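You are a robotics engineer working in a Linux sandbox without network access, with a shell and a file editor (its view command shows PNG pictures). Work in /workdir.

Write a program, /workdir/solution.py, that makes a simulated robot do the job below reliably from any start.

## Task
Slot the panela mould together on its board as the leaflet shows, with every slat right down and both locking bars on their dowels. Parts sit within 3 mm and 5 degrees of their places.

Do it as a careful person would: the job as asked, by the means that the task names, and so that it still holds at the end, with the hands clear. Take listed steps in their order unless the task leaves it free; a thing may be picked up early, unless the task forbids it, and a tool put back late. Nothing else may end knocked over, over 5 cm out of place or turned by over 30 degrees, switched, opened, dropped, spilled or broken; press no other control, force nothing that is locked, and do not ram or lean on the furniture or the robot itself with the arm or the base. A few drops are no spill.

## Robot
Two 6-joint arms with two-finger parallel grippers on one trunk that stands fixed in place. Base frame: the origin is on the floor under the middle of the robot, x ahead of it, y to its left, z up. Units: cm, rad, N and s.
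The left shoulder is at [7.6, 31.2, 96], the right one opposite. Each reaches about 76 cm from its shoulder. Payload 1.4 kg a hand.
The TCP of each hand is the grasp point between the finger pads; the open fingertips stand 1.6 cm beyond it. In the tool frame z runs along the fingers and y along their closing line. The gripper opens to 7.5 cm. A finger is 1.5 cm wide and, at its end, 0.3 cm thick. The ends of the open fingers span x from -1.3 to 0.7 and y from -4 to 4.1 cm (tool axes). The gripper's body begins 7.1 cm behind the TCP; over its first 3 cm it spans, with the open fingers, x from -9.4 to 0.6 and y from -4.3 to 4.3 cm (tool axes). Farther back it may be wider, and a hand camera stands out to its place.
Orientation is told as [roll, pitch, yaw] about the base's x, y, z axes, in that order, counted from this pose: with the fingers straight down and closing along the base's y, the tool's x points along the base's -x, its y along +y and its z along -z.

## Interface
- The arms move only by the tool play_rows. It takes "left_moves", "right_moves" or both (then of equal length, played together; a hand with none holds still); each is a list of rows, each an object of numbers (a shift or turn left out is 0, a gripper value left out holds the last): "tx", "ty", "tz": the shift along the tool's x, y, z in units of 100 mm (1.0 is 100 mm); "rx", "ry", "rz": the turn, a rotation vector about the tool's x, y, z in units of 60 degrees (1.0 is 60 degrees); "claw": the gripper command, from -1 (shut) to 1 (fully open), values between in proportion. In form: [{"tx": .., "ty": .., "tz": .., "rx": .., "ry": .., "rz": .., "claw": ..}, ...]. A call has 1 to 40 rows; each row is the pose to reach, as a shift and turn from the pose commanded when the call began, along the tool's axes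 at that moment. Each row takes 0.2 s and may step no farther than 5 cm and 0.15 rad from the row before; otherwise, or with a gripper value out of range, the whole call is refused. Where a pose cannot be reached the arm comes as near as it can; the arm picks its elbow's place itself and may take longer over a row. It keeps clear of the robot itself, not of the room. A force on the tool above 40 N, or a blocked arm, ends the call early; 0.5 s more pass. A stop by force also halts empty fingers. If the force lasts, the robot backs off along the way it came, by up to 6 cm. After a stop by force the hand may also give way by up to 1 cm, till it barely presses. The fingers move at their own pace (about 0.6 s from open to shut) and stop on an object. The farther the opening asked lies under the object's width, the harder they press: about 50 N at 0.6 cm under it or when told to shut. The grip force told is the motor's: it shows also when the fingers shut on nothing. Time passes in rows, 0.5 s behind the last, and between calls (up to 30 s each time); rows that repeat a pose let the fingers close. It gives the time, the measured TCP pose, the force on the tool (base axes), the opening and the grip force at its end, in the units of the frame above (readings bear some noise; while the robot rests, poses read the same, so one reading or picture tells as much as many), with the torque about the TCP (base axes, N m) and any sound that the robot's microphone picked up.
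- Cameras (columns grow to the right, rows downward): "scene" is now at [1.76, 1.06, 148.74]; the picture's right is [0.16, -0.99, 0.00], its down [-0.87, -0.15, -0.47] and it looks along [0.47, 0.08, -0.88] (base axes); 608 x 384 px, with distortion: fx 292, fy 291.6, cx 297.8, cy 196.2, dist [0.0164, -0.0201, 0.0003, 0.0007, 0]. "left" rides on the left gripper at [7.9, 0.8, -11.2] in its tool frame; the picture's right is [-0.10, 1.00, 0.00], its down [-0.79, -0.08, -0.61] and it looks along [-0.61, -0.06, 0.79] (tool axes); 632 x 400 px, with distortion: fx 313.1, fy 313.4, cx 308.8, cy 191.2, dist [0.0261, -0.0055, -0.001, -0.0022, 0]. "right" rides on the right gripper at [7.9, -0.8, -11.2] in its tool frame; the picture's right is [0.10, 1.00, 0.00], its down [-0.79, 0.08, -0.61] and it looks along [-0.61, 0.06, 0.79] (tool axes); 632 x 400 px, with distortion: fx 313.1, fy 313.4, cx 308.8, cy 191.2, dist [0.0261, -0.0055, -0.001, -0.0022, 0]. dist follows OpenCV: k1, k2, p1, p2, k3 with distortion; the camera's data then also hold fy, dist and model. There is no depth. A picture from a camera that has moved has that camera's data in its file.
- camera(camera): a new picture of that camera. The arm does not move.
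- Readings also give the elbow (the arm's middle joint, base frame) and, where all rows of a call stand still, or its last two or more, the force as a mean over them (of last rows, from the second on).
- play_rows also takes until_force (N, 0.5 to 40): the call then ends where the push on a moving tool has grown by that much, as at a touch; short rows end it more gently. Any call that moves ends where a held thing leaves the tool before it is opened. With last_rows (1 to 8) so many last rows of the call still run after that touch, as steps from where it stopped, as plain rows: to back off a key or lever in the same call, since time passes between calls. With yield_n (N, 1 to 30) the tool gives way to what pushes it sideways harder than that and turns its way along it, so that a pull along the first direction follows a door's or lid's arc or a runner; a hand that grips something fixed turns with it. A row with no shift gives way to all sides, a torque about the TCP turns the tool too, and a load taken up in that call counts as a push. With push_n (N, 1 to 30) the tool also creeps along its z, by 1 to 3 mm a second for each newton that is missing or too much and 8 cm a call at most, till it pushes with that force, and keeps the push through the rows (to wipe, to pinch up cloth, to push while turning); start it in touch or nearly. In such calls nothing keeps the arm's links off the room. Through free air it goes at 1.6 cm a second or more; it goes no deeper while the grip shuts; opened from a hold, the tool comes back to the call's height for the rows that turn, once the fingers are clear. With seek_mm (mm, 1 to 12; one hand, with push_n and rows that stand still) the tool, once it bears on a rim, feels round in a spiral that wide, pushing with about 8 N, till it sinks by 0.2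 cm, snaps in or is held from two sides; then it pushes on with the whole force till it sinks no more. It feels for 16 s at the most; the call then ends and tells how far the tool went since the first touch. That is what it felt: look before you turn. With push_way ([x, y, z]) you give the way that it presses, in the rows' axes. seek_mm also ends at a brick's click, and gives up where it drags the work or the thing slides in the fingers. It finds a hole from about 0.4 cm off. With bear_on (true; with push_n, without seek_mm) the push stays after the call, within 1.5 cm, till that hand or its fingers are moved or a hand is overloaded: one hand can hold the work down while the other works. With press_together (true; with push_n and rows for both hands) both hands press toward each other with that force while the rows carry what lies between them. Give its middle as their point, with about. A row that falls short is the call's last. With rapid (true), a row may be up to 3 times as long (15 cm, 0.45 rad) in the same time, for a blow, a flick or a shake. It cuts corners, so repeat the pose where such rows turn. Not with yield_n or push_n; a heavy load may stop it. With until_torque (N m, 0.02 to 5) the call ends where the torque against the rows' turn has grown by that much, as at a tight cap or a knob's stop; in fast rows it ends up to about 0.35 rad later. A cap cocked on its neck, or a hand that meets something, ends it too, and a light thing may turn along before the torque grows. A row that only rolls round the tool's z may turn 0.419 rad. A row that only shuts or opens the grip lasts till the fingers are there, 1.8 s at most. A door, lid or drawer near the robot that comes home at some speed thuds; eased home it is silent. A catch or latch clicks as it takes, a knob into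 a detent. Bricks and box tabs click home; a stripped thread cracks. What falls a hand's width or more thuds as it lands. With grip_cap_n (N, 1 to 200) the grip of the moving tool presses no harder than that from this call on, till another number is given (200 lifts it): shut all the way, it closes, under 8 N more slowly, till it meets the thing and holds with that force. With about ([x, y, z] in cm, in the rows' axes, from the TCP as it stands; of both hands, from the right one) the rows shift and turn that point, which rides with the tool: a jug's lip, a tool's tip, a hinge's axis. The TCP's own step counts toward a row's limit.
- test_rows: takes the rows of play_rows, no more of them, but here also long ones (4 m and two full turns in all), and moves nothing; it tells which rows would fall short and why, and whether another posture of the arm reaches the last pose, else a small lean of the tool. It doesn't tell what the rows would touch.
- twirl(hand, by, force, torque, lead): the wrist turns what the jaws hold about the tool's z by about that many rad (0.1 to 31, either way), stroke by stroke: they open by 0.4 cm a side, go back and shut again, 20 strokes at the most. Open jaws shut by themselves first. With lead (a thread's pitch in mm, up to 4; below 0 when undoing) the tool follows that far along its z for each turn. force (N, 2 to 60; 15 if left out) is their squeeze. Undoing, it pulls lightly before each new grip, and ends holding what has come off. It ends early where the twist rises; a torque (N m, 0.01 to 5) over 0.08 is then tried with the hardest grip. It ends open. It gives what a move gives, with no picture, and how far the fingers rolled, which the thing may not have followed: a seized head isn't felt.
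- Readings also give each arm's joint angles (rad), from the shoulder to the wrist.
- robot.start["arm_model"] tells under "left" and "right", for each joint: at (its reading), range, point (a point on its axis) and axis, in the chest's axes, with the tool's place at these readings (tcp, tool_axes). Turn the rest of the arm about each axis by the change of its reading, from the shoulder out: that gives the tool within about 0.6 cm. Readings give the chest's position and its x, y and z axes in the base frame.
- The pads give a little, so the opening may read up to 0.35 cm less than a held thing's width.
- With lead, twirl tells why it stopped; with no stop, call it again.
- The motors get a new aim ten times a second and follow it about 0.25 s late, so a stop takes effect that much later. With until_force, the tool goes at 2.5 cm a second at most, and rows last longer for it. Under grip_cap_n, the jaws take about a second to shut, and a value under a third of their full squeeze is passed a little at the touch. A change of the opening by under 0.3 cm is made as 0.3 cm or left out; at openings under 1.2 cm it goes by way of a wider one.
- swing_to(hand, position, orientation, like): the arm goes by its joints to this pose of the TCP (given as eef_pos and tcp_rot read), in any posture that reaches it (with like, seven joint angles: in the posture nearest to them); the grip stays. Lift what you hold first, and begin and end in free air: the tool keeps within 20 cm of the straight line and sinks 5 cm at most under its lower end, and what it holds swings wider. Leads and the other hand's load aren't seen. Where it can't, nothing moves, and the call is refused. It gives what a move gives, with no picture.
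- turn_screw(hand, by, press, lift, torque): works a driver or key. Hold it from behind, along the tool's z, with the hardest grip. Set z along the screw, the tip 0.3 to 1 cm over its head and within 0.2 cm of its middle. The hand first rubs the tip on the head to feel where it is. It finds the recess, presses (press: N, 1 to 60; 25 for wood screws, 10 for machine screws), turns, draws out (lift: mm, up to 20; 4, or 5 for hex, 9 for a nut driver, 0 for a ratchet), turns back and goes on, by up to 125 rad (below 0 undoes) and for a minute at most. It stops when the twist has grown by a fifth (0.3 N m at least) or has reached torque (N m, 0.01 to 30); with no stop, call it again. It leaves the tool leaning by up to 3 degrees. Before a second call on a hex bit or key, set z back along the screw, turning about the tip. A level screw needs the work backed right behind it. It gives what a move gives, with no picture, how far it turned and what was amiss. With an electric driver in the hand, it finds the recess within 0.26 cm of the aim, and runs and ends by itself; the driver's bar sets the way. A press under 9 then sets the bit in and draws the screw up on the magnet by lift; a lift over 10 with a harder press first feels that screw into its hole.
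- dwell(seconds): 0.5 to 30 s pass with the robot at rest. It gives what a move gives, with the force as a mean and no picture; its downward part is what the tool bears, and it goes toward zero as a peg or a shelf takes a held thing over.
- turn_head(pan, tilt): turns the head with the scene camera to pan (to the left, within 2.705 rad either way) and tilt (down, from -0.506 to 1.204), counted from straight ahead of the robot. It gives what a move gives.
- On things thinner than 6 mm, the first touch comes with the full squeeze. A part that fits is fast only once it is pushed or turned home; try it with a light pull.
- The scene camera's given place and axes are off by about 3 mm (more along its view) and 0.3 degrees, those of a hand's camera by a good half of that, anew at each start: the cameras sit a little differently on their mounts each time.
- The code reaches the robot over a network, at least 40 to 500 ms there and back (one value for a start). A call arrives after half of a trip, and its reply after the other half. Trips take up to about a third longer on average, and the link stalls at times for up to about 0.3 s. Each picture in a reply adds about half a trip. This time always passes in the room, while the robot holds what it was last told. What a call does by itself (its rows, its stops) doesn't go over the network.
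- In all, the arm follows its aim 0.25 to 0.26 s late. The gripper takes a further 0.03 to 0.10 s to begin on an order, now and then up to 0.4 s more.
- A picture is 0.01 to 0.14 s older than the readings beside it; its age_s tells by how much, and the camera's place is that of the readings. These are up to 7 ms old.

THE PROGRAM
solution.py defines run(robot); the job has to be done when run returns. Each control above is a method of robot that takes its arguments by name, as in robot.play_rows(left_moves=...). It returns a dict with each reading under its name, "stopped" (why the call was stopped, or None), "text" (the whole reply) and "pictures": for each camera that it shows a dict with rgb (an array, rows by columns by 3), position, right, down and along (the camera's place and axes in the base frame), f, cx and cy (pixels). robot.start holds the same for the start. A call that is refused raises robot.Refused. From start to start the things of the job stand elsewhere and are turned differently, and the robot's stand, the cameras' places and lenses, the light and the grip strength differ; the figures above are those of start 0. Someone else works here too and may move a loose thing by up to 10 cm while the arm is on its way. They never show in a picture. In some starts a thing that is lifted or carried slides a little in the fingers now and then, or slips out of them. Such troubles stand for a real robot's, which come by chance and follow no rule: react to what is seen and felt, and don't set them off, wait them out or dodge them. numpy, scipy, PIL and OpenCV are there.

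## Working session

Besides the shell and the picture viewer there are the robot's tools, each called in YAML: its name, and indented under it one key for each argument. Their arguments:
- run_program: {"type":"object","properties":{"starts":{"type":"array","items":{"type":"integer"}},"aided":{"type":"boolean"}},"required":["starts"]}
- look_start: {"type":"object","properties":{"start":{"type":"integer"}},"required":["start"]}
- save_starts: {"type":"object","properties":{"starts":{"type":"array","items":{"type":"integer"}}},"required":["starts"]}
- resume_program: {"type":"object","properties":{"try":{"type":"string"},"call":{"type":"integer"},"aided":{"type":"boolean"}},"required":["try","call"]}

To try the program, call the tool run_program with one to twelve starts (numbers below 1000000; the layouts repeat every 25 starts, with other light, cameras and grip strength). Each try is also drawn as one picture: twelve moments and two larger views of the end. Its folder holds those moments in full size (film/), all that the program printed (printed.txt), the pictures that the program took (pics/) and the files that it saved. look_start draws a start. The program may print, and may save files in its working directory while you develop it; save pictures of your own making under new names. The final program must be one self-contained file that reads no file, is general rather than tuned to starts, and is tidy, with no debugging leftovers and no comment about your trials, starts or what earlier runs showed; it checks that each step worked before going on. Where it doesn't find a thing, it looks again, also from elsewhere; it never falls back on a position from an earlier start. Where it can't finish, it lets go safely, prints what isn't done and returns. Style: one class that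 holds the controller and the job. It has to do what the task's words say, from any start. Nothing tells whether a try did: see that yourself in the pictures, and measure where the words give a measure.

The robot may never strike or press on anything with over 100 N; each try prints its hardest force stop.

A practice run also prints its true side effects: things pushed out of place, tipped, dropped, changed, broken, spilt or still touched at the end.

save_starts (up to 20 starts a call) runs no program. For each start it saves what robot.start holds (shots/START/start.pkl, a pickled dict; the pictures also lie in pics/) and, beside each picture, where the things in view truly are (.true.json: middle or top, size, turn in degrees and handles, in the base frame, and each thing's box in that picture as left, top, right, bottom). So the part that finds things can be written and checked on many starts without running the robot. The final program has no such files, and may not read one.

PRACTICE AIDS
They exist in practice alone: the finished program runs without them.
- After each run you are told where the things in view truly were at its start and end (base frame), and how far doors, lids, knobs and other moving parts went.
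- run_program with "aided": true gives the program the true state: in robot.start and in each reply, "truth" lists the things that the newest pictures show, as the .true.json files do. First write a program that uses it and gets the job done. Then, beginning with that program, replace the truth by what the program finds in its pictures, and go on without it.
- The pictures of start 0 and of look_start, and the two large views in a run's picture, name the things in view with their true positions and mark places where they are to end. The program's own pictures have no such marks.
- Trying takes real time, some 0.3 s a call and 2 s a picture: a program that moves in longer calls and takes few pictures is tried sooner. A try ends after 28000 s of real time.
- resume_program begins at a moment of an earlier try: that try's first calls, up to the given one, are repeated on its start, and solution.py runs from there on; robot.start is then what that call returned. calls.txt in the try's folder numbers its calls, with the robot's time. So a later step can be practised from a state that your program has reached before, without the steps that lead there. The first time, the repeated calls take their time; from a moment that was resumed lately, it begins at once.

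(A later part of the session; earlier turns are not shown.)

```bash
cd /workdir/dev && ls -la && cat final.sh mk.sh && wc -l p1_tools.py p2_class.py && cat p1_tools.py
```

```text
total 732
drwxr-xr-x 2 agent agent  4096 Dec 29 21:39 .
drwxr-xr-x 7 agent agent  4096 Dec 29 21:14 ..
-rw-r--r-- 1 agent agent  1518 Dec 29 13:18 an2.py
-rw-r--r-- 1 agent agent   602 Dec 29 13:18 an3.py
-rw-r--r-- 1 agent agent  1278 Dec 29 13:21 an4.py
-rw-r--r-- 1 agent agent  5479 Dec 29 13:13 b1.pkl
-rw-r--r-- 1 agent agent 26731 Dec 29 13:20 b2.pkl
-rw-r--r-- 1 agent agent  1820 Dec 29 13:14 base.py
-rw-r--r-- 1 agent agent  2004 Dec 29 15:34 bench.py
-rw-r--r-- 1 agent agent   680 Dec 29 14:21 best.npy
-rw-r--r-- 1 agent agent  3462 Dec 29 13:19 bundle.py
-rw-r--r-- 1 agent agent  2457 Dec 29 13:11 cams1.pkl
-rw-r--r-- 1 agent agent   770 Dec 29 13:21 claw.py
-rw-r--r-- 1 agent agent  2069 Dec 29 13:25 col.py
-rw-r--r-- 1 agent agent   254 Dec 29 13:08 crop.py
-rw-r--r-- 1 agent agent   795 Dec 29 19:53 drop.py
-rw-r--r-- 1 agent agent  1553 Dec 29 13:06 e1.py
-rw-r--r-- 1 agent agent  2162 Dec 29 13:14 e2.py
-rw-r--r-- 1 agent agent  2314 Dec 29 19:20 em.py
-rwxr-xr-x 1 agent agent   303 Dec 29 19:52 final.sh
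-rw-r--r-- 1 agent agent 80704 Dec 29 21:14 final_24of24.py
-rw-r--r-- 1 agent agent  1601 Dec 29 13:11 fit1.py
-rw-r--r-- 1 agent agent  1453 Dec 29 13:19 fit2.py
-rw-r--r-- 1 agent agent  2028 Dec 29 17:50 fr.py
-rw-r--r-- 1 agent agent  1092 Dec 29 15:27 held.py
-rw-r--r-- 1 agent agent  5546 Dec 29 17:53 hooks.py
-rw-r--r-- 1 agent agent  1864 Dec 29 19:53 hu.py
-rw-r--r-- 1 agent agent  1622 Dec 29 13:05 kin.py
-rwxr-xr-x 1 agent agent   250 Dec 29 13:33 mk.sh
-rw-r--r-- 1 agent agent   609 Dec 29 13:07 mont.py
-rw-r--r-- 1 agent agent   457 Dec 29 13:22 mount.pkl
-rw-r--r-- 1 agent agent   929 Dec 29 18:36 moved.py
-rw-r--r-- 1 agent agent  1705 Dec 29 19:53 off_scene.py
-rw-r--r-- 1 agent agent   922 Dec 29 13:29 off_scene2.py
-rw-r--r-- 1 agent agent   946 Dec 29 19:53 ov.py
-rw-r--r-- 1 agent agent 24169 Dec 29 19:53 p1_tools.py
-rw-r--r-- 1 agent agent 57529 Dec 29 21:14 p2_class.py
-rw-r--r-- 1 agent agent  1666 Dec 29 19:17 paths.py
-rw-r--r-- 1 agent agent   913 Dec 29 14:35 plans.py
-rw-r--r-- 1 agent agent  2143 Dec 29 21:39 rp.py
-rw-r--r-- 1 agent agent   964 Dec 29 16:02 stat.py
-rw-r--r-- 1 agent agent   954 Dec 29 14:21 t1.py
-rw-r--r-- 1 agent agent  2073 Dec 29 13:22 tri.py
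-rw-r--r-- 1 agent agent 25398 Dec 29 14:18 v1_class.py
-rw-r--r-- 1 agent agent 16440 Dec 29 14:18 v1_tools.py
-rw-r--r-- 1 agent agent 49635 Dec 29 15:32 v2_class.py
-rw-r--r-- 1 agent agent 22085 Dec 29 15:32 v2_tools.py
-rw-r--r-- 1 agent agent 53400 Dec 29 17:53 v3_class.py
-rw-r--r-- 1 agent agent 22486 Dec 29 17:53 v3_tools.py
-rw-r--r-- 1 agent agent 56085 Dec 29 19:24 v4_class.py
-rw-r--r-- 1 agent agent 23899 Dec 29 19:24 v4_tools.py
-rw-r--r-- 1 agent agent 57306 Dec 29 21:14 v5_class.py
-rw-r--r-- 1 agent agent 24169 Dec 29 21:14 v5_tools.py
-rw-r--r-- 1 agent agent  9926 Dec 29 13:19 vis0.py
#!/bin/sh
cd /workdir/dev
python3 - <<'P'
import re
s=open('p1_tools.py').read()+'\n\n'+open('p2_class.py').read()
s=s.replace('    def note(self, *args):\n        pass\n\n','')
s=re.sub(r'(?m)^ *self\.note\(.*\n','',s)
assert 'note' not in s
open('../solution.py','w').write(s)
compile(s,'s','exec')
P
#!/bin/sh
# usage: mk.sh VERBOSE [extra.py]
cd /workdir/dev
( cat p1_tools.py; echo; echo; cat p2_class.py; echo; echo "VERBOSE=$1"; cat hooks.py; [ -n "$2" ] && cat $2 ) > ../solution.py
python3 -m py_compile ../solution.py && rm -rf ../__pycache__
  467 p1_tools.py
 1063 p2_class.py
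 1530 total
"""Slots the panela mould together: three long slats, five cross slats, two locking bars.

The edges of the parts' shapes are fitted to every picture. One Kalman filter keeps the places of
the parts, how each lies in the fingers, and the errors of the arms' readings. The arms steer a
held part onto its place by that estimate, with both hands' cameras on it, and each part is checked
in pictures once it is let go. A part that falls or is moved is searched for and taken up again.
Lengths are in cm, angles in rad.
"""
from contextlib import suppress
from functools import partial
from itertools import combinations, product
from types import SimpleNamespace as Record

import cv2
import numpy as np
from numpy.linalg import inv, norm
from scipy.ndimage import gaussian_filter, maximum_filter1d
from scipy.spatial import ConvexHull, KDTree
from scipy.spatial.transform import Rotation

# The mould. Each part's x runs along its length, its z up.
TABLE_HEIGHT = 74.5
PLATE_TOP, COMB_TOP, SLAT_TOP, DOWEL_TOP = 1.8, 3.6, 5.8, 7.9
GROOVE_PITCH, NOTCH_PITCH, RACK_PITCH = 6.2, 5.4, 4.5
NOTCH_WIDTH, CHAMFER = 1.14, 0.2
DOWEL_X, DOWEL_Y = 13.1, 3.1
QUARTER = np.pi / 2

# Each material's colour on a top face, and how a side may differ: in shade, in light, against glare.
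TABLE, PLATE, COMB, DOWEL, PALE, RED, GREEN, HOLE, RACK = range(9)
COLOURS = np.log(12.0 + np.array([[146, 99, 64], [148, 101, 61], [77, 56, 49], [205, 175, 135], [205, 164, 116],
                                  [139, 71, 49], [74, 114, 86], [15, 37, 26], [88, 87, 74]]))
COLOURS = np.repeat(COLOURS[:, None], 3, axis=1)
COLOURS[TABLE, 2] = np.log([245, 235, 230])
SIDE_SHADES = np.array([[0, 0], [-0.35, 0.3], [-0.45, 0.1], [-0.1, 0.1], [-0.45, 0.15],
                        [-0.35, 0.2], [-0.4, 0.15], [0, 0], [-0.3, 0.2]])[:, [0, 1, 0]]

# Colours are counted in cells of redness, yellowness and brightness.
TINT_AXES = np.array([[25.0, -25, 0], [0, 20, -20], [1.2, 1.2, 1.2]])
TINT_ORIGIN, TINT_CELLS = np.array([16, 16, -10]), (44, 40, 11)

# The relief of the table is kept on a grid with this corner, cell and size.
GRID_CORNER, GRID_CELL, GRID_SIZE = np.array([25.0, -55.0]), 0.1, (600, 1250)
WORKSPACE = np.array([[37.0, -47.0], [74.0, 63.0]])  # the part of the table that is searched for a fallen part

# The arms: how far a joint trails its aim through friction, how unevenly, and how it sags.
JOINTS = [0, 1, 3, 4, 5, 6]
ELBOW, WRIST = 2, 3
FOLD = np.array([0.0, -0.5, 1.0, -0.5, 0.0, 0.0])  # draws the tool in without turning it
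PLAY = np.array([3.0, 13.0, 13.0, 8.0, 7.0, 7.5]) / 1000
JITTER = np.array([2.0, 4.0, 5.0, 5.0, 3.5, 3.5]) / 1000
SAG = np.array([0.0, 3.0, -4.0, 1.0, 0.0, 0.0]) / 1000
FULL_OPENING = 7.5
FINGERS_DOWN = np.diag([-1.0, 1.0, -1.0, 1.0])
PAD = np.array([0.25, 0.0, 1.5])
SLIDE = np.array([0.2, 0.04, 0.2, 0.01, 0.04, 0.01])  # how far a part may slide in the fingers, in tool axes
SHIFT = np.array([0.2, 0.2, 0.0, 0.0, 0.0, 0.01])  # how far a touch may shift a thing on the table
SEATED = (0.08, 0.06, 0.03, 0.02, 0.003, 0.008)  # the play of a part in its seat
DETOUR = 2.0  # the planner's cost of setting a part down on its way
ROW_KEYS = ("tx", "ty", "tz", "rx", "ry", "rz")
ROW_UNITS = np.array([10.0] * 3 + [np.pi / 3] * 3)


# ---------------------------------------------------------------- poses and arm kinematics

def pose(x=0.0, y=0.0, z=0.0, rx=0.0, ry=0.0, rz=0.0):
    """The 4x4 pose of a shift and a rotation vector."""
    matrix = np.eye(4)
    matrix[:3, :3] = cv2.Rodrigues(np.array([rx, ry, rz], float))[0]
    matrix[:3, 3] = x, y, z
    return matrix


def twist(matrix):
    """The six numbers from which pose() makes this matrix."""
    return np.r_[matrix[:3, 3], Rotation.from_matrix(matrix[:3, :3]).as_rotvec()]


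def from_axes(axes, origin):
    matrix = pose(*origin)
    left, _, right = np.linalg.svd(np.transpose(axes))
    matrix[:3, :3] = left @ right
    return matrix


def carry(matrix, points):
    """The points moved by a pose, or by each of a stack of poses."""
    return np.asarray(points, float) @ matrix[..., :3, :3].swapaxes(-1, -2) + matrix[..., None, :3, 3]


def poses(places, angles):
    """A stack of poses, from their origins and their roll, pitch and yaw."""
    stack = np.tile(np.eye(4), (len(places), 1, 1))
    stack[:, :3, :3], stack[:, :3, 3] = Rotation.from_euler("xyz", angles).as_matrix(), places
    return stack


def adjoint(matrix):
    """Takes small motions told in this frame to its parent frame."""
    (x, y, z), turn = matrix[:3, 3], matrix[:3, :3]
    result = np.zeros((6, 6))
    result[:3, :3] = result[3:, 3:] = turn
    result[:3, 3:] = np.array([[0, -z, y], [z, 0, -x], [-y, x, 0]]) @ turn
    return result


def forward(arm, angles):
    """The tool's pose in the shoulder's frame, and the motion that each joint gives it."""
    matrix, screws = np.eye(4), np.zeros((6, 6))
    for j, change in enumerate(angles - arm.zero):
        screws[:, j] = adjoint(matrix) @ arm.screws[j]
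        step = pose(0, 0, 0, *arm.screws[j, 3:] * change)
        step[:3, 3] = arm.pivots[j] - step[:3, :3] @ arm.pivots[j]
        matrix = matrix @ step
    return matrix @ arm.zero_tool, screws


def inverse(arm, goal, angles):
    """The joint angles that come nearest to a pose in the shoulder's frame, and the miss."""
    scale = np.array([1, 1, 1, 25, 25, 25])
    for _ in range(25):
        now, screws = forward(arm, angles)
        back = inv(now)
        error = scale * twist(back @ goal)
        slope = scale[:, None] * (adjoint(back) @ screws)
        free = np.ones(6, bool)
        for _ in range(2):
            step = np.linalg.solve((slope * free).T @ (slope * free) + 0.3 * np.eye(6), (slope * free).T @ error)
            free &= ~((angles <= arm.low) & (step < 0) | (angles >= arm.high) & (step > 0))
        size = np.abs(step).max()
        angles = np.clip(angles + step * min(1.0, 0.4 / (size + 1e-9)), arm.low, arm.high)
        if size < 2e-4:
            break
    return angles, norm(error)


# ---------------------------------------------------------------- shapes, as lists of convex solids

def solid(corners, material):
    corners = np.array(corners, float)
    hull = ConvexHull(corners)
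    planes, face = np.unique(hull.equations.round(6) + 0.0, axis=0, return_inverse=True)
    face = face.ravel()
    edges = [(*np.delete(hull.simplices[i], k), face[i], face[j])
             for i, around in enumerate(hull.neighbors) for k, j in enumerate(around) if face[i] < face[j]]
    edges = np.array(edges)
    return Record(corners=corners, planes=planes, material=material,
                  edges=np.hstack([corners[edges[:, 0]], corners[edges[:, 1]],
                                   planes[edges[:, 2], :3], planes[edges[:, 3], :3]]))


def block(xs, ys, zs, material):
    return solid(list(product(xs, ys, zs)), material)


def peg(x, y, rings, material):
    around = np.arange(12) * np.pi / 6
    return solid([(x + r * np.cos(a), y + r * np.sin(a), z) for z, r in rings for a in around], material)


def teeth(half_length, notches, root, tip):
    """The outlines of the teeth that stand between chamfered notches."""
    shoulder = tip - CHAMFER * np.sign(tip - root)
    sides = [[(-half_length, root), (-half_length, tip)]]
    for middle, side in product(notches, (-1, 1)):
        wall = middle + side * NOTCH_WIDTH / 2
        sides.append([(wall, root), (wall, shoulder), (wall + side * CHAMFER, tip)])
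    sides.append([(half_length, root), (half_length, tip)])
    return [first + second for first, second in zip(sides[::2], sides[1::2])]


def slat_shape(half_length, notches, way, material):
    faces, root = (-0.5, 0.5), -0.04 * way
    return [block((-half_length, half_length), faces, (-2 * way, root), material)] + [
        solid([(x, y, z) for x, z in outline for y in faces], material)
        for outline in teeth(half_length, notches, root, 2 * way)]


def bar_shape():
    holes = [peg(x, 0, [(0.6, 0.46), (0.705, 0.46)], HOLE) for x in (-DOWEL_Y, DOWEL_Y)]
    return [block((-7.8, 7.8), (-0.9, 0.9), (-0.7, 0.7), GREEN)] + holes


def board_shape():
    shape = [block((-15.25, 15.25), (-9, 9), (0, PLATE_TOP), PLATE)]
    stop = [(14.05, PLATE_TOP), (14.05, COMB_TOP - 0.3), (14.35, COMB_TOP), (15.22, COMB_TOP), (15.22, PLATE_TOP)]
    for end in (-1, 1):
        for outline in teeth(8.19, np.arange(-1, 2) * GROOVE_PITCH, PLATE_TOP, COMB_TOP):
            shape.append(solid([(end * x, y, z) for y, z in outline for x in (12.21, 14.01)], COMB))
        shape.append(solid([(end * x, y, z) for x, z in stop for y in (-8.19, 8.19)], COMB))
        shape += [peg(end * DOWEL_X, y, [(COMB_TOP, 0.4), (DOWEL_TOP - 0.25, 0.4), (DOWEL_TOP, 0.27)], DOWEL)
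                  for y in (-DOWEL_Y, DOWEL_Y)]
    return shape


def rack_shape(half_length, rib, slats, bars=()):
    shape = [block((-half_length, half_length), (-11.5, 11.5), (0, 0.78), RACK)]
    walls = [slats[0] - 2.5, *(y + side for y in slats for side in (-0.82, 0.82)), slats[-1] + 2.5]
    for end in (-1, 1):
        shape += [block((end * rib - 0.62, end * rib + 0.62), span, (0.78, 1.8), RACK)
                  for span in zip(walls[::2], walls[1::2])]
        shape += [block((end * 5.0, end * 6.2), (y - 1.5, y + 1.5), (0.78, 1.6), RACK) for y in bars]
    return shape


def hand_outline(opening, side):
    """Convex pieces of a gripper, in its tool frame; side is 1 for the left hand, -1 for the right."""
    levels = [(1.55, -0.3, 0.22), (-1.35, -2.7, 0.75), (-4.8, -5.3, 2.3), (-6.5, -6.6, 2.5)]
    pieces = [list(product((-9.4, 0.5), (-4.3, 4.3), (-12, -7.5))),
              list(product((-3, 0.8), (side * (opening / 2 - 3.7), side * (opening / 2 + 2.4)), (-8, -6.3)))]
    for finger, pair in product((-1, 1), zip(levels, levels[1:])):
        pieces.append([(x, finger * (opening / 2 + y), z)
                       for z, back, thickness in pair for x in (back, 0.85) for y in (0, thickness)])
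    return pieces


def hand_cloud(opening, side, mount):
    """Points over a gripper and its camera, in the tool frame."""
    pieces = hand_outline(opening, side) + [carry(mount, list(product((-2, 2), (-2, 2), (-3.3, 0.2))))]
    return np.vstack([np.linspace(first, second, 7) for piece in pieces for first, second in combinations(piece, 2)])


def edge_points(shape):
    """Points along a shape's outer edges: place, direction and the normals of both faces there."""
    rows = []
    for piece in shape:
        for start, end, first, second in piece.edges.reshape(-1, 4, 3) if piece.material != HOLE else ():
            count = round(norm(end - start) / 1.4 + 0.1)
            for point in np.linspace(start, end, 2 * count + 1)[1::2]:
                if not any((other.planes @ [*point, 1]).max() < 1e-3 for other in shape if other is not piece):
                    rows.append([point, (end - start) / norm(end - start), first, second])
    return np.array(rows)


def make_grip(roll, spot, depth, width, gap, lengthwise, flip, lean):
    """A way to hold a part: from the side that a roll brings up, with the fingertips at a spot on that side.

    The fingers close across the part, or lengthwise on one of its teeth. The hand comes in along the z of point.
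    """
    point = pose(rx=roll) @ pose(rz=flip) @ pose(*spot) @ pose(z=-depth) @ pose(rz=QUARTER * lengthwise)
    leaning = point @ pose(ry=-lean)
    return Record(point=leaning if roll else point, tool=leaning @ FINGERS_DOWN @ pose(*-PAD), depth=depth,
                  width=width, gap=gap, cost=3 * abs(lean - 0.35) + 8 * max(0.0, lean - 0.7) + 0.1 * abs(spot[0]))


def upright_grips(spots, top, depth, width, lengthwise=False):
    """The grips by which a part can be set in its seat."""
    return [make_grip(0, (x, 0, top), depth, width, 0.7 if lengthwise else 1.4, lengthwise, flip, lean)
            for x, flip, lean in product(spots, (0, np.pi), np.radians(np.arange(10, 51, 5)))]


def rescue_grips(spots, half_width, half_height, tooth=0.0, notched_side=0):
    """The grips by which a part that has fallen over can be taken up."""
    found = []
    for x, flip, lean in product(spots, (0, np.pi), np.radians((0, 15, 30))):
        make = partial(make_grip, flip=flip, lean=lean)
        for roll in (-QUARTER, QUARTER):
            found.append(make(roll, (x, 0, half_width), 0.2 + half_width, 2 * half_height, 1.2, False))
            if tooth:
                y = 1.4 * notched_side * np.sin(roll) * np.cos(flip)
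                found.append(make(roll, (x, y, half_width), 0.7, tooth, 0.7, True))
        found += [make(roll, (x, 0, half_height), 1.0, 2 * half_width, 1.0, False) for roll in (np.pi, 2 * np.pi)]
    return found


def height_at(relief, points):
    cells = np.clip(np.rint((points[..., :2] - GRID_CORNER) / GRID_CELL).astype(int), 0, np.array(GRID_SIZE) - 1)
    return relief[cells[..., 0], cells[..., 1]]


# ---------------------------------------------------------------- pictures

def prepare(picture):
    """A picture freed of its distortion, with its lens data and a mask of what can't be used."""
    lens = np.array([[picture["f"], 0, picture["cx"]], [0, picture.get("fy", picture["f"]), picture["cy"]], [0, 0, 1]])
    bend = np.array(picture.get("dist", np.zeros(5)), float)
    rgb = np.ascontiguousarray(picture["rgb"])
    inside = cv2.undistort(np.full(rgb.shape[:2], 255, np.uint8), lens, bend) == 255
    inside[[0, -1]] = inside[:, [0, -1]] = False
    return Record(colour=cv2.GaussianBlur(cv2.undistort(rgb, lens, bend).astype(np.float32), (0, 0), 0.7) + 12,
                  focal=np.diag(lens)[:2], centre=lens[:2, 2],
                  hidden=cv2.dilate((~inside).astype(np.uint8), np.ones((7, 7))))


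def camera_pose(picture):
    return from_axes([picture[axis] for axis in ("right", "down", "along")], picture["position"])


def project(view, points):
    return points[..., :2] / np.maximum(points[..., 2:], 0.5) * view.focal + view.centre


def hide(view, points, margin):
    """Masks the outline of these points, which are given in the camera's frame."""
    outline = cv2.convexHull(np.rint(project(view, points)).astype(np.int32))
    cv2.fillConvexPoly(view.hidden, outline, 1)
    cv2.polylines(view.hidden, [outline], True, 1, 2 * margin)


def cast(view, bodies, pixels):
    """The depth, material and face normal that each pixel shows of the bodies (shape, pose)."""
    rays = np.c_[(pixels - view.centre) / view.focal, np.ones(len(pixels))]
    depth, material, normal = np.full(len(rays), np.inf), np.full(len(rays), TABLE), np.zeros((len(rays), 3))
    for shape, place in bodies:
        for piece in shape:
            corners = carry(place, piece.corners)
            if corners[:, 2].max() < 0.5:
                continue
            near = np.arange(len(rays))
            if corners[:, 2].min() > 0.5:
                spots = project(view, corners)
                near = near[((pixels > spots.min(0) - 1) & (pixels < spots.max(0) + 1)).all(1)]
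            normals = piece.planes[:, :3] @ place[:3, :3].T
            slope = rays[near] @ normals.T + 1e-12
            reach = (normals @ place[:3, 3] - piece.planes[:, 3]) / slope
            entry = np.where(slope < 0, reach, -np.inf)
            first, last = entry.max(1), np.where(slope > 0, reach, np.inf).min(1)
            hit = (first > 0) & (first < last) & (first < depth[near])
            depth[near[hit]], material[near[hit]] = first[hit], piece.material
            normal[near[hit]] = normals[entry[hit].argmax(1)]
    return depth, material, normal


def visible_edges(view, bodies, up, screens=()):
    """Points along the bodies' edges that should show, each with the change of colour expected across it."""
    columns = []
    for owner, (shape, place) in enumerate(bodies):
        start, end, first, second = np.split(np.vstack([piece.edges for piece in shape]), 4, axis=1)
        start, end = carry(place, start), carry(place, end)
        facing = [((normal @ place[:3, :3].T) * start).sum(1) < 0 for normal in (first, second)]
        wanted = (facing[0] != facing[1]) | (facing[0] & ((first * second).sum(1) < 0.8))
        wanted &= np.maximum(start[:, 2], end[:, 2]) > 2
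        counts = wanted * np.minimum(norm(project(view, end) - project(view, start), axis=1) / 4 + 0.5, 150).astype(int)
        line = np.repeat(np.arange(len(counts)), counts)
        share = (np.arange(len(line)) - (np.cumsum(counts) - counts)[line] + 0.5) / counts[line]
        way = (end - start)[line]
        columns.append(np.c_[start[line] + share[:, None] * way, way, counts[line], np.full(len(line), owner)])
    table = np.vstack(columns)
    spots = np.clip(np.rint(project(view, table[:, :3])), 0, np.array(view.hidden.shape[::-1]) - 1).astype(int)
    table = table[(table[:, 2] > 2) & (view.hidden[spots[:, 1], spots[:, 0]] == 0)]
    points = table[:, :3]
    pixels = project(view, points)
    along = project(view, points + 1e-4 * table[:, 3:6]) - pixels
    across = along[:, ::-1] * [-1, 1] / (norm(along, axis=1, keepdims=True) + 1e-12)
    offsets = (0, 0.05, -0.05, 1.5, -1.5)
    depth, material, normal = (found.reshape(len(offsets), len(points), *found.shape[1:]) for found in
                               cast(view, [*bodies, *screens], np.vstack([pixels + k * across for k in offsets])))
    steep = 1 - np.clip(normal @ up, 0, 1)
    shade = COLOURS[material] + (steep[..., None] * SIDE_SHADES[material])[..., None]
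    change = shade[1] - shade[2]
    alone = np.abs(shade[1:3] - shade[3:]).max((0, 2, 3)) < 0.02
    keep = (depth[0] > points[:, 2] - 0.03) & (np.abs(change[:, :2]).max((1, 2)) > 0.15)
    sure = (change[:, 0] * change[:, 1]).sum(1) > 0
    change = change - 0.5 * change.mean(2, keepdims=True)
    weight = np.where(sure, 1, 0.4) * np.where(alone, 1, 0.25) / (1 + table[:, 6] / 15)
    return Record(points=points[keep], pixels=pixels[keep], across=across[keep], owner=table[keep, 7].astype(int),
                  change=change[keep] / (norm(change[keep], axis=2, keepdims=True) + 1e-9), sure=sure[keep],
                  weight=weight[keep])


def sample(image, pixels):
    pixels = pixels.astype(np.float32)
    return cv2.remap(image, pixels[..., 0], pixels[..., 1], cv2.INTER_CUBIC, borderMode=cv2.BORDER_REPLICATE)


def contrast(view, edges, reach, step):
    """The strength of the edge at each offset across each edge point, and less trust where its colours surprise."""
    offsets = np.arange(-reach - 1, reach + 1 + step / 2, step)
    colours = sample(view.colour, edges.pixels[:, None] + edges.across[:, None] * offsets[:, None])
    colours = np.log(np.maximum(colours, 5)) if reach > 3 else colours / colours.mean(1, keepdims=True)
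    gap = round(1 / step)
    change = (colours[:, 2 * gap:] - colours[:, :-2 * gap]) / 2
    expected, any_kind = np.einsum("noc,nlc->lno", change, edges.change).max(0), 0.5 * norm(change, axis=2) - 0.005
    return offsets[gap:-gap], np.maximum(expected, any_kind), np.where(expected > 0.5 * any_kind, 1.0, 0.8)


def nearest_edges(view, edges, reach):
    """The offset of the best edge near each edge point, how clearly it shows (0 to 1), and the trust in it."""
    offsets, strength, trust = contrast(view, edges, reach, 0.5)
    inner = strength[:, 1:-1]
    peaks = np.where((inner >= strength[:, :-2]) & (inner > strength[:, 2:]), np.tanh(inner / 0.08), 0)
    peaks = peaks * trust[:, 1:-1] * np.exp(-0.5 * (offsets[1:-1] / (0.6 * reach)) ** 2)
    rows, best = np.arange(len(peaks)), peaks.argmax(1) + 1
    before, top, after = (strength[rows, best + k] for k in (-1, 0, 1))
    fraction = np.clip(0.5 * (before - after) / np.minimum(before - 2 * top + after, -1e-9), -0.5, 0.5)
    return offsets[best] + 0.5 * fraction, (peaks.max(1) > 0) * np.clip((top - 0.01) / 0.04, 0, 1), trust[rows, best]


def search(view, edges, slope, start, random):
    """The likeliest correction, of many that are each drawn onto the nearest edges of the picture.

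    A correction shifts the edge points across their edges by slope @ correction.
    """
    sizes, ways = np.linalg.eigh(slope.T @ slope / len(slope))
    ways = ways[:, sizes > 0.1].T
    if sizes[-1] < 0.6:
        return np.zeros(slope.shape[1])
    reach = int(np.clip(4 * sizes[-1] ** 0.5, 12, 60))
    _, strength, trust = contrast(view, edges, reach, 1.0)
    peaks = strength >= maximum_filter1d(strength, 3, axis=1)
    peaks = peaks * trust * np.tanh(np.maximum(strength - 0.008, 0) / 0.05) * edges.weight[:, None]
    shifts, origin = slope @ ways.T, ways @ start
    products = (shifts[:, :, None] * shifts[:, None]).reshape(len(shifts), -1)
    offsets, rows = np.arange(-reach, reach + 1), np.arange(len(shifts))
    gaps = offsets[:, None] - np.arange(-2 * reach, 2 * reach + 1) / 2

    def rate(trials, blur):
        bell = np.exp(-0.5 * (gaps / blur) ** 2)
        places = rows, np.clip(np.rint(2 * (trials @ shifts.T + reach)).astype(int), 0, 4 * reach)
        support, pull = (peaks @ bell)[places], (peaks @ (bell * gaps))[places]
        return support.sum(1) - 0.3 * ((trials + origin) ** 2).sum(1), support, pull

    trials = random.normal(size=(2000, len(ways))) * random.uniform(0.3, 1.4, (2000, 1))
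    for blur, count in ((9, 300), (6, 300), (3.5, 200), (2.5, 150), (1.7, 80), (1.1, 30)):
        if blur > max(3.5, 0.8 * sizes[-1] ** 0.5):
            continue
        trials = np.vstack([trials[np.argsort(-rate(trials, blur)[0])[:count]], np.zeros(len(ways))])
        for _ in range(3):
            _, support, pull = rate(trials, blur)
            stiffness = (support @ products).reshape(len(trials), len(ways), -1) + 0.6 * blur ** 2 * np.eye(len(ways))
            force = pull @ shifts - 0.6 * blur ** 2 * (trials + origin)
            trials = trials + 1.4 * np.linalg.solve(stiffness, force[..., None])[..., 0]
    return trials[rate(trials, 1.0)[0].argmax()] @ ways


def edge_field(view, blur):
    """The edges of a picture, smeared: complex numbers whose angle is twice that of the edge's normal."""
    image = np.log(view.colour)
    field = ((cv2.Sobel(image, -1, 1, 0) + 1j * cv2.Sobel(image, -1, 0, 1)) ** 2).mean(2) / 64
    field *= np.tanh(np.maximum(np.abs(field) ** 0.5 - 0.012, 0) / 0.04) / (np.abs(field) + 1e-9) * (view.hidden == 0)
    real, imaginary = (cv2.GaussianBlur(part.copy(), (0, 0), blur) for part in (field.real, field.imag))
    return (real + 1j * imaginary) * max(1.0, 0.7 * blur)


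def tints(view):
    """The number of the colour cell of each pixel."""
    cells = (np.log(view.colour) @ TINT_AXES.T + TINT_ORIGIN).astype(int)
    return np.ravel_multi_index(tuple(np.moveaxis(cells, 2, 0)), TINT_CELLS, mode="clip")


def likeness(palette, material):
    """How much more each colour cell belongs to a material than to the others, from -1 to 1."""
    own, others = (gaussian_filter(counts.reshape(TINT_CELLS) / (counts.sum() + 1), (0.8, 0.8, 1.2)).ravel()
                   for counts in (palette[material], palette.sum(0) - palette[material]))
    return (own - others - 1e-5) / (own + others + 2e-5)


def pixels_of(view, points):
    spots = np.clip(np.rint(project(view, points)).astype(int), 0, np.array(view.hidden.shape[::-1]) - 1)
    return spots[..., 1], spots[..., 0]


def colour_votes(view, tint, points, stack):
    """The likeness of the colour just inside each edge point, at each of a stack of poses; 0 where it is hidden."""
    places = carry(stack, points[:, 0] - 0.3 * (points[:, 2] + points[:, 3]))
    spots = pixels_of(view, places)
    return tint[spots] * (places[..., 2] < view.depth[spots] + 0.7)


def edge_votes(view, field, points, stack):
    """How well each edge point suits a picture's edge field, at each of a stack of poses."""
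    places, eye = carry(stack, points[:, 0]), inv(stack)[:, :3, 3]
    facing = np.any([eye @ points[:, k].T > (points[:, 0] * points[:, k]).sum(1) for k in (2, 3)], axis=0)
    along = (project(view, carry(stack, points[:, 0] + 0.01 * points[:, 1])) - project(view, places)) @ [1, 1j]
    spots = pixels_of(view, places)
    agreement = -(field[spots] * np.conj(along) ** 2).real / (np.abs(along) ** 2 + 1e-12)
    return (agreement - 0.15 * (view.hidden[spots] == 0)) * facing * (places[..., 2] < view.depth[spots] + 1.0)
```

```bash
cd /workdir/dev && sed -n 1,420p p2_class.py
```

```text
class MouldBuilder:
    """Keeps the estimate of the scene, moves the arms by it and does the job.

    A step that fails raises RuntimeError; the job then goes on from the state that the step left.
    """

    def __init__(self, robot):
        self.robot = robot
        self.troubles = (RuntimeError, np.linalg.LinAlgError, robot.Refused)
        self.random = np.random.default_rng(0)
        self.state, self.cov = np.zeros(0), np.zeros((0, 0))
        self.arms = [self.make_arm("left", 1), self.make_arm("right", -1)]
        self.read(robot.start)
        for arm in self.arms:
            arm.mount = inv(self.tool_reading(robot.start, arm)) @ camera_pose(robot.start["pictures"][arm.name])
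            arm.aim, arm.looked = arm.angles + SAG, arm.angles
        self.head = self.add_frame(None, np.eye(4), (0.25, 0.25, 0.4, 0.004, 0.004, 0.004))
        self.table = self.add_frame(None, pose(z=TABLE_HEIGHT), (0, 0, 0.5, 0, 0, 0))
        self.things = []
        self.palettes = {name: np.zeros((len(COLOURS), np.prod(TINT_CELLS))) for name in ("scene", "left", "right")}
        slots = np.arange(-2, 3) * RACK_PITCH
        self.long_rack = self.add_thing("long rack", rack_shape(14.5, 8.1, slots[:3], slots[3:]), self.table, pose())
        self.cross_rack = self.add_thing("cross rack", rack_shape(10, 3.1, slots), self.table, pose())
        self.board = self.add_thing("board", board_shape(), self.table, pose(rz=-QUARTER))
        self.layers = [self.long_slats(slots[2::-1]), self.cross_slats(slots[::-1]), self.locking_bars(slots[3:])]
        self.parts = [part for layer in self.layers for part in layer.parts]

    # ------------------------------------------------------------ the parts and their seats

    def long_slats(self, slots):
        tooth = NOTCH_PITCH - NOTCH_WIDTH
        layer = Record(name="long slat", shape=slat_shape(14, np.arange(-2, 3) * NOTCH_PITCH, 1, PALE), span=13,
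                       grips=upright_grips((-2.7, 2.7), 2, 1.4, tooth, True),
                       rescues=rescue_grips((-8.1, -2.7, 2.7, 8.1), 0.5, 2, tooth, 1),
                       seats=[self.make_seat(self.board, pose(0, k * GROOVE_PITCH, PLATE_TOP + 2), 1.8)
                              for k in (1, 0, -1)],
                       rests=[self.make_seat(self.long_rack, pose(0, y, 2.8), 1.0) for y in slots])
        return self.add_parts(layer)

    def cross_slats(self, slots):
        layer = Record(name="cross slat", shape=slat_shape(8.2, np.arange(-1, 2) * GROOVE_PITCH, -1, RED), span=6.2,
                       grips=upright_grips((-3.1, -2.3), 2, 1.4, 1.0),
                       rescues=rescue_grips((-3.1, 3.1), 0.5, 2, GROOVE_PITCH - NOTCH_WIDTH, -1),
                       seats=[self.make_seat(self.board, pose(k * NOTCH_PITCH, 0, PLATE_TOP + 2, rz=QUARTER), 2.0, 4.0)
                              for k in range(-2, 3)],
                       rests=[self.make_seat(self.cross_rack, pose(0, y, 2.8), 1.0) for y in slots])
        return self.add_parts(layer)

    def locking_bars(self, slots):
        level = SLAT_TOP + 0.7
        layer = Record(name="locking bar", shape=bar_shape(), span=DOWEL_Y,
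                       grips=upright_grips((0.0, -2.0), 0.7, 1.0, 1.8),
                       rescues=rescue_grips((-5.0, 0.0, 5.0), 0.9, 0.7),
                       seats=[self.make_seat(self.board, pose(x, 0, level, rz=QUARTER), DOWEL_TOP - SLAT_TOP)
                              for x in (DOWEL_X, -DOWEL_X)],
                       rests=[self.make_seat(self.long_rack, pose(0, y, 2.3), 0.0) for y in slots] + [
                           self.make_seat(self.board, pose(NOTCH_PITCH / 2, 0, level, rz=QUARTER), 0.0)])
        return self.add_parts(layer)

    @staticmethod
    def make_seat(fixture, place, entry, first_entry=0.0):
        """A place for a part on the board or a rack, whose guides take the part this far above it."""
        return Record(fixture=fixture, place=place, entry=entry, first_entry=first_entry, part=None, waiting=False)

    def add_parts(self, layer):
        layer.parts = []
        for rest in layer.rests[:len(layer.seats)]:
            part = rest.part = self.add_thing(layer.name, layer.shape, rest.fixture, rest.place)
            part.layer, part.seat, part.mishaps, part.suspect = layer, rest, 0, False
            layer.parts.append(part)
        return layer

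    @staticmethod
    def assign(part, seat):
        if part.seat:
            part.seat.part = None
        part.seat = seat
        if seat:
            seat.part = part

    # ------------------------------------------------------------ the estimate

    def add_state(self, spread):
        slot = slice(len(self.state), len(self.state) + 6)
        self.state, self.cov = np.pad(self.state, (0, 6)), np.pad(self.cov, (0, 6))
        self.cov[slot, slot] = np.diag(np.square(spread))
        return slot

    def add_frame(self, parent, base, spread, arm=None):
        """A frame at a base pose on its parent (behind an arm's joints, if given), with an unknown error."""
        return Record(slot=self.add_state(spread), parent=parent, base=base, arm=arm)

    def add_thing(self, name, shape, parent, base):
        thing = self.add_frame(parent, base, (0.05, 0.05, 0.01, 0.003, 0.001, 0.003))
        thing.name, thing.shape, thing.known, thing.seat = name, shape, False, None
        thing.found = thing.shown = thing.absences = 0
        thing.corners = np.vstack([piece.corners for piece in shape])
        self.things.append(thing)
        return thing

    def make_arm(self, name, side):
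        model = self.robot.start["arm_model"][name]
        points, axes = np.array(model["point"])[JOINTS], np.array(model["axis"])[JOINTS]
        axes /= norm(axes, axis=1, keepdims=True)
        low, high = np.array(model["range"])[JOINTS].T + [[0.04], [-0.04]]
        low[ELBOW], high[WRIST] = 0.45, 1.42
        pivots = points - points[0]
        arm = Record(name=name, side=side, zero=np.array(model["at"])[JOINTS], low=low, high=high, pivots=pivots,
                     screws=np.c_[np.cross(pivots, axes), axes], held=None, grip=None, claw=1.0,
                     synced=False, watching=False,
                     zero_tool=from_axes(model["tool_axes"], model["tcp"] - points[0]),
                     slot=self.add_state((0.011, 0.016, 0.018, 0.052, 0.03, 0.045)))
        chest = from_axes(self.robot.start["chest axes"], self.robot.start["chest position"])
        arm.shoulder = self.add_frame(None, chest @ pose(*points[0]), (0.35, 0.35, 0.4, 0.005, 0.012, 0.005))
        arm.wrist = self.add_frame(arm.shoulder, pose(), (0.2, 0.2, 0.2, 0.006, 0.006, 0.006), arm)
        arm.tool = self.add_frame(arm.wrist, pose(), (0.02, 0.15, 0.02, 0.003, 0.003, 0.003))
        # The readings are truest in front of the shoulder: a shift of the arm cancels its joints' errors there.
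        front = pose(30, 0, -8)
        screws = forward(arm, inverse(arm, front @ FINGERS_DOWN, arm.zero)[0])[1]
        link = np.eye(len(self.state))
        link[arm.shoulder.slot, arm.slot][:3] = -(adjoint(inv(front)) @ screws)[:3]
        self.cov = link @ self.cov @ link.T
        return arm

    def local(self, frame):
        return frame.base @ pose(*self.state[frame.slot])

    def locate(self, frame):
        """A frame's pose in the room, and how that pose moves with the state."""
        if frame is None:
            return np.eye(4), np.zeros((6, len(self.state)))
        place, slope = self.locate(frame.parent)
        if frame.arm:
            reach, screws = forward(frame.arm, frame.arm.angles + self.state[frame.arm.slot])
            slope[:, frame.arm.slot] += adjoint(place) @ screws
            place = place @ reach
        place = place @ self.local(frame)
        slope[:, frame.slot] += adjoint(place)
        return place, slope

    def where(self, frame):
        return self.locate(frame)[0]

    def doubt(self, frame, spread, about=np.eye(4)):
        """Allows that a frame has moved by this much, along and about the axes of a pose on it."""
        root = adjoint(about) * np.array(spread)
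        self.cov[frame.slot, frame.slot] += root @ root.T

    def attach(self, thing, parent, local, spread, about=np.eye(4)):
        """Lets a thing ride on a frame from now on."""
        thing.parent, thing.base, thing.known, thing.absences = parent, local, True, 0
        self.state[thing.slot] = self.cov[thing.slot] = self.cov[:, thing.slot] = 0
        self.doubt(thing, spread, about)

    def save(self):
        return self.state.copy(), self.cov.copy(), [(t.parent, t.base, t.known, t.found, t.shown) for t in self.things]

    def restore(self, saved):
        self.state, self.cov = saved[0].copy(), saved[1].copy()
        for thing, values in zip(self.things, saved[2]):
            thing.parent, thing.base, thing.known, thing.found, thing.shown = values

    def family(self, thing):
        return [other for other in self.things if other.known and (other is thing or other.parent is thing)]

    def standing(self, *apart):
        """The known things that no hand holds, apart from these."""
        apart += tuple(arm.held for arm in self.arms)
        return [thing for thing in self.things if thing.known and not any(thing is other for other in apart)]

    def match(self, thing, apart=None):
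        """The share of the edges of a thing, and of what stands on it, that the last fit found in place."""
        family = [member for member in self.family(thing) if member is not apart]
        return sum(member.found for member in family) / (sum(member.shown for member in family) + 2)

    # ------------------------------------------------------------ seeing

    def picture(self, arm=None):
        """A new picture from a hand's camera, or from the head's, with the hands masked."""
        name = arm.name if arm else "scene"
        picture = self.robot.camera(camera=name)["pictures"][name]
        view = prepare(picture)
        view.palette = self.palettes[name]
        if arm:
            view.frame, view.mount = arm.wrist, arm.mount
            moved = min(1.0, norm(arm.angles - arm.looked) / 0.5) ** 0.5
            self.doubt(arm.wrist, (0.2 + moved) * np.array([0.1] * 3 + [0.0035] * 3))
            arm.looked = arm.angles
        else:
            view.frame, view.mount = self.head, np.eye(4)
            self.head.base = camera_pose(picture)
        back = inv(self.where(view.frame) @ view.mount)
        for other in self.arms:
            for piece in hand_outline(other.opening, other.side):
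                corners = carry(back @ self.where(other.tool), piece)
                if corners[:, 2].min() > 1 or other is arm:
                    hide(view, corners, 5)
        return view

    def edges(self, view, things):
        """The edge points of these things, with how each shifts across its edge with the state."""
        camera, camera_slope = self.locate(view.frame)
        back = inv(camera @ view.mount)
        located = [self.locate(thing) for thing in things]
        screens = [(other.shape, back @ self.where(other)) for other in self.things
                   if other.known and not any(other is thing for thing in things)]
        bodies = [(thing.shape, back @ place) for thing, (place, _) in zip(things, located)]
        edges = visible_edges(view, bodies, back[:3, 2], screens)
        gain = edges.across * view.focal / edges.points[:, 2:]
        gain = np.c_[gain, -(gain * edges.points[:, :2]).sum(1) / edges.points[:, 2]]
        gain = np.c_[gain, np.cross(edges.points, gain)] @ adjoint(back)
        edges.slope = np.zeros((len(gain), len(self.state)))
        for owner, (_, slope) in enumerate(located):
            edges.slope[edges.owner == owner] = gain[edges.owner == owner] @ (slope - camera_slope)
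        return edges

    def fit(self, view, things):
        """Corrects the estimate by these things' edges in a picture, and counts those that are shown and found."""
        root = np.linalg.cholesky(self.cov + 1e-10 * np.eye(len(self.state)))
        prior, change = self.state, np.zeros(len(self.state))
        for reach in (0, 0, 4, 3, 2.5):
            edges = self.edges(view, things)
            if len(edges.owner) < 15:
                self.state = prior
                return
            slope = edges.slope @ root
            if reach:
                offsets, clear, trust = nearest_edges(view, edges, reach)
                step = np.zeros(len(change))
                for _ in range(5):
                    misses = offsets - slope @ step
                    weights = 1.5 * edges.weight * clear * trust / (1 + (misses / (reach / 4)) ** 2)
                    information = np.eye(len(step)) + slope.T @ (slope * weights[:, None])
                    step = np.linalg.solve(information, slope.T @ (weights * offsets) - change)
            else:
                step = search(view, edges, slope, change, self.random)
            change = change + step
            self.state = prior + root @ change
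        self.cov = root @ np.linalg.solve(information, root.T)
        found = edges.weight * np.minimum(1, 2 * clear) * trust * (np.abs(misses) < 1.1)
        for owner, thing in enumerate(things):
            thing.found += found[edges.owner == owner].sum()
            thing.shown += edges.weight[edges.owner == owner].sum()

    def fit_best(self, views, things, guesses=((0, lambda: None),)):
        """Fits things from several guesses (a handicap and a call that sets the guess up); the best fit stays."""
        for thing in things:
            thing.found = thing.shown = 0.0
        before, results = self.save(), []
        for handicap, guess in guesses:
            self.restore(before)
            guess()
            for view in views:
                self.fit(view, things)
            results.append((sum(thing.found - 0.45 * thing.shown for thing in things) - handicap, self.save()))
            if handicap == 0 and self.match(things[0]) > 0.82:
                break
        self.restore(max(results, key=lambda result: result[0])[1])

    def render(self, view, step):
        """What every so many pixels of a picture should show: depth, material, and whether it lies in the workspace."""
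        camera, (rows, columns) = self.where(view.frame) @ view.mount, np.indices(view.hidden.shape)[:, ::step, ::step]
        pixels = np.c_[columns.ravel(), rows.ravel()]
        bodies = [(thing.shape, inv(camera) @ self.where(thing)) for thing in self.things if thing.known]
        depth, material, _ = cast(view, bodies, pixels)
        rays = np.c_[(pixels - view.centre) / view.focal, np.ones(len(pixels))] @ camera[:3, :3].T
        spots = camera[:2, 3] + rays[:, :2] * (camera[2, 3] - TABLE_HEIGHT) / np.maximum(-rays[:, 2:], 1e-3)
        within = np.isfinite(depth) | (spots == np.clip(spots, *WORKSPACE)).all(1)
        return [found.reshape(rows.shape) for found in (depth, material, within)]

    def learn(self, view):
        """Counts the colours in which a fitted picture shows each material."""
        _, material, clear = self.render(view, 4)
        clear &= view.hidden[::4, ::4] == 0
        np.add.at(view.palette, (material[clear], tints(view)[::4, ::4][clear]), 1)

    def sight(self, arm, target, apart=None):
        """A picture from a hand's camera, fitted to what stands on the table; None if the target isn't in place."""
        view, things = self.picture(arm), [target] + self.standing(target, apart)
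        for fixture in (self.board, self.long_rack, self.cross_rack):
            self.doubt(fixture, 0.1 * SHIFT)
        before = self.save()

        def loosen():
            self.doubt(arm.wrist, (0.3, 0.3, 0.3, 0.015, 0.015, 0.015))
            self.doubt(target, 1.5 * SHIFT)

        self.fit_best([view], things, [(0, lambda: None), (4, loosen)])
        # A slat seen edge-on shows few edges, so a good fit of the board or rack that it sits in backs it up.
        backed = target.seat and self.match(target.seat.fixture) > 0.65
        if self.match(target, apart) < (0.42 if backed else 0.55):
            self.note("mismatch", target, self.match(target, apart), arm.name)
            self.restore(before)
            return None
        for thing in things:
            if thing.shown > 20:
                thing.absences = thing.absences + 1 if thing.found < 0.4 * thing.shown else 0
        self.learn(view)
        return view

    def look(self, arm, target, apart=None):
        """Corrects the estimate by a hand's camera, and by the other's if that watches; gives their pictures."""
        views = [self.sight(arm, target, apart)]
        if not views[0]:
            raise RuntimeError(f"a {target.name} is not where it was")
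        if self.other(arm).watching and (side_view := self.sight(self.other(arm), target, apart)):
            views.insert(0, side_view)
        if arm.held:
            self.doubt(arm.held, 0.1 * SLIDE, arm.grip.tool)
            self.fit_best(views, [arm.held], [(0, lambda: None)] + [
                (2 * size, partial(self.doubt, arm.held, size * SLIDE, arm.grip.tool)) for size in (1, 3)])
        return views

    def scan(self, view, fixture):
        """The poses on the table at which the board or a rack, with what stands on it, best suits a picture."""
        back, image = inv(self.where(view.frame) @ view.mount), np.log(cv2.GaussianBlur(view.colour, (0, 0), 0.7))
        shifts = np.array(list(product(np.arange(-17, 17.1, 0.6), np.arange(-17, 17.1, 0.6), [0.0])))
        heading, found = twist(fixture.base)[5], []
        for y, turn in product((-26, 7, 40), np.radians(np.arange(-32, 33, 4))):
            place = pose(55, y, rz=heading + turn)
            shown = back @ self.where(self.table) @ place @ inv(self.where(fixture))
            edges = visible_edges(view, [(t.shape, shown @ self.where(t)) for t in self.family(fixture)], back[:3, 2])
            use = np.flatnonzero(edges.sure)
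            if len(use) < 20:
                continue
            use = use[np.linspace(0, len(use) - 1, 150).astype(int)]
            pixels = project(view, edges.points[use, None] + shifts @ back[:3, :3].T)
            across = 1.2 * edges.across[use, None]
            change = sample(image, pixels + across) - sample(image, pixels - across)
            scores = np.tanh(np.einsum("nsc,nc->ns", change, edges.change[use, :2].mean(1)) / 0.15).mean(0)
            found.append((scores.max(), pose(*shifts[scores.argmax()]) @ place))
        return [place for _, place in sorted(found, key=lambda item: -item[0])]

    def find(self, view, fixture):
        """Makes sure of the board's or a rack's place in a picture of the head's; tells whether it shows."""
        before = self.save()
        if fixture.known:
            self.doubt(fixture, SHIFT)
            self.fit_best([view], self.family(fixture))
            if self.match(fixture) > 0.75:
                return True
            self.restore(before)
        places = [self.local(fixture)] * fixture.known
        if not fixture.known:
            for thing in self.things:
                thing.known |= thing is fixture or thing.parent is fixture
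        self.fit_best([view], self.family(fixture), [
            (0, partial(self.attach, fixture, self.table, place, (0.6, 0.6, 0.01, 0.001, 0.001, 0.04)))
            for place in places + self.scan(view, fixture)[:4]])
        self.note("find", fixture, self.match(fixture))
        if self.match(fixture) < 0.55:
            self.restore(before)
            return False
        self.doubt(fixture, 0.5 * SHIFT)
        return True

    def survey(self, needed):
        """Finds the board and the racks with the head's camera; looks again from elsewhere for the needed ones."""
        for attempt, (pan, tilt) in enumerate(((0.15, 1.0), (0.45, 0.9), (-0.2, 0.9))):
            for arm in self.arms:
                self.park(arm, 4 * attempt)
            self.read(self.robot.turn_head(pan=pan, tilt=tilt))
            view = self.picture()
            missing = [fixture for fixture in (self.long_rack, self.cross_rack, self.board)
                       if not self.find(view, fixture) and any(fixture is other for other in needed)]
            if not missing:
                self.learn(view)
                return
        raise RuntimeError(f"the {missing[0].name} is not to be seen")

    def easiest(self, arm, tools):
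        """The first of these tool poses, unless another keeps the elbow and the wrist farther from their stops."""
        costs = [0.02 * number + miss + max(0.0, 0.85 - angles[ELBOW]) + max(0.0, angles[WRIST] - 1.25)
                 for number, (angles, miss) in enumerate(self.solve(arm, tool, arm.zero) for tool in tools)]
        return tools[np.argmin(costs)]

    def hover(self, arm, spot, heading=0.0):
        """Takes a hand's camera to where it has a spot on the table in clear view."""
        self.park(self.other(arm))
        self.rise(arm)
        arm.claw = 1.0
        x, y, _ = spot - self.where(arm.shoulder)[:3, 3]
        facing = pose(*spot, rz=np.arctan2(y, x) / 2 + heading)
        self.travel(arm, self.easiest(arm, [facing @ pose(ry=-lean) @ pose(-2.5, 0, 16) @ FINGERS_DOWN
                                            for lean in (0.2, 0.35, 0.5, 0.65, 0.8)]))

    def watch(self, arm, spot):
        """Sets a hand's camera to see a spot from that arm's side, clear of the other hand, if it reaches there."""
        tool = self.easiest(arm, [pose(*spot, rz=-arm.side * turn) @ pose(ry=-lean) @ pose(-8.5, 0, 23) @ FINGERS_DOWN
                                  for turn, lean in product((1.45, 1.3, 1.15), (0.55, 0.7))])
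        if abs(tool[1, 3]) < 50 and self.solve(arm, tool, arm.zero)[1] < 0.5:
            self.rise(arm)
            arm.claw = 1.0
            self.travel(arm, tool)
            arm.watching = True

    def candidates(self, part, views, spread):
        """The poses on the table, in any attitude around its last place, at which a part best suits some pictures."""
        last, points = self.where(part), edge_points(part.shape)
        relief, count, normal = self.relief(part), 60000, self.random.normal
        scatter = self.random.choice((0.15, 0.4, 1.0), (count, 1))
        places = last[:3, 3] + spread * (0.4 + scatter) * normal(size=(count, 3))
        places[:, :2] = np.clip(places[:, :2], *WORKSPACE)
        angles = scatter * normal(size=(count, 3)) * (0.7, 0.15, 1.0) + (0, 0, np.arctan2(last[1, 0], last[0, 0]))
        angles[:, 0] += QUARTER * self.random.choice((0, 1, -1, 2), count, p=(0.25, 0.35, 0.35, 0.05))
        for first in range(0, count, 3000):
            spots = carry(poses(places[first:first + 3000], angles[first:first + 3000]), points[::2, 0])
            places[first:first + 3000, 2] += (height_at(relief, spots) - spots[..., 2]).max(1)
        trials = np.c_[places, angles]
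        for blur, keep in ((0.5, 400), (0.4, 300), (0.3, 200), (0.2, 120), (0.12, 60)):
            blurs = [max(0.7, blur * view.focal[0] / norm(view.mount[:3, 3] - last[:3, 3])) for view in views]
            clues = [(view, inv(view.mount), edge_field(view, size), gaussian_filter(view.likeness, size / 2))
                     for view, size in zip(views, blurs)]

            def rate(batch):
                stacks = [poses(chunk[:, :3], chunk[:, 3:]) for chunk in np.array_split(batch, len(batch) // 3000 + 1)]
                return np.concatenate([sum(edge_votes(view, field, points, back @ stack) +
                                           0.3 * colour_votes(view, tint, points, back @ stack)
                                           for view, back, field, tint in clues).sum(1) for stack in stacks])
```

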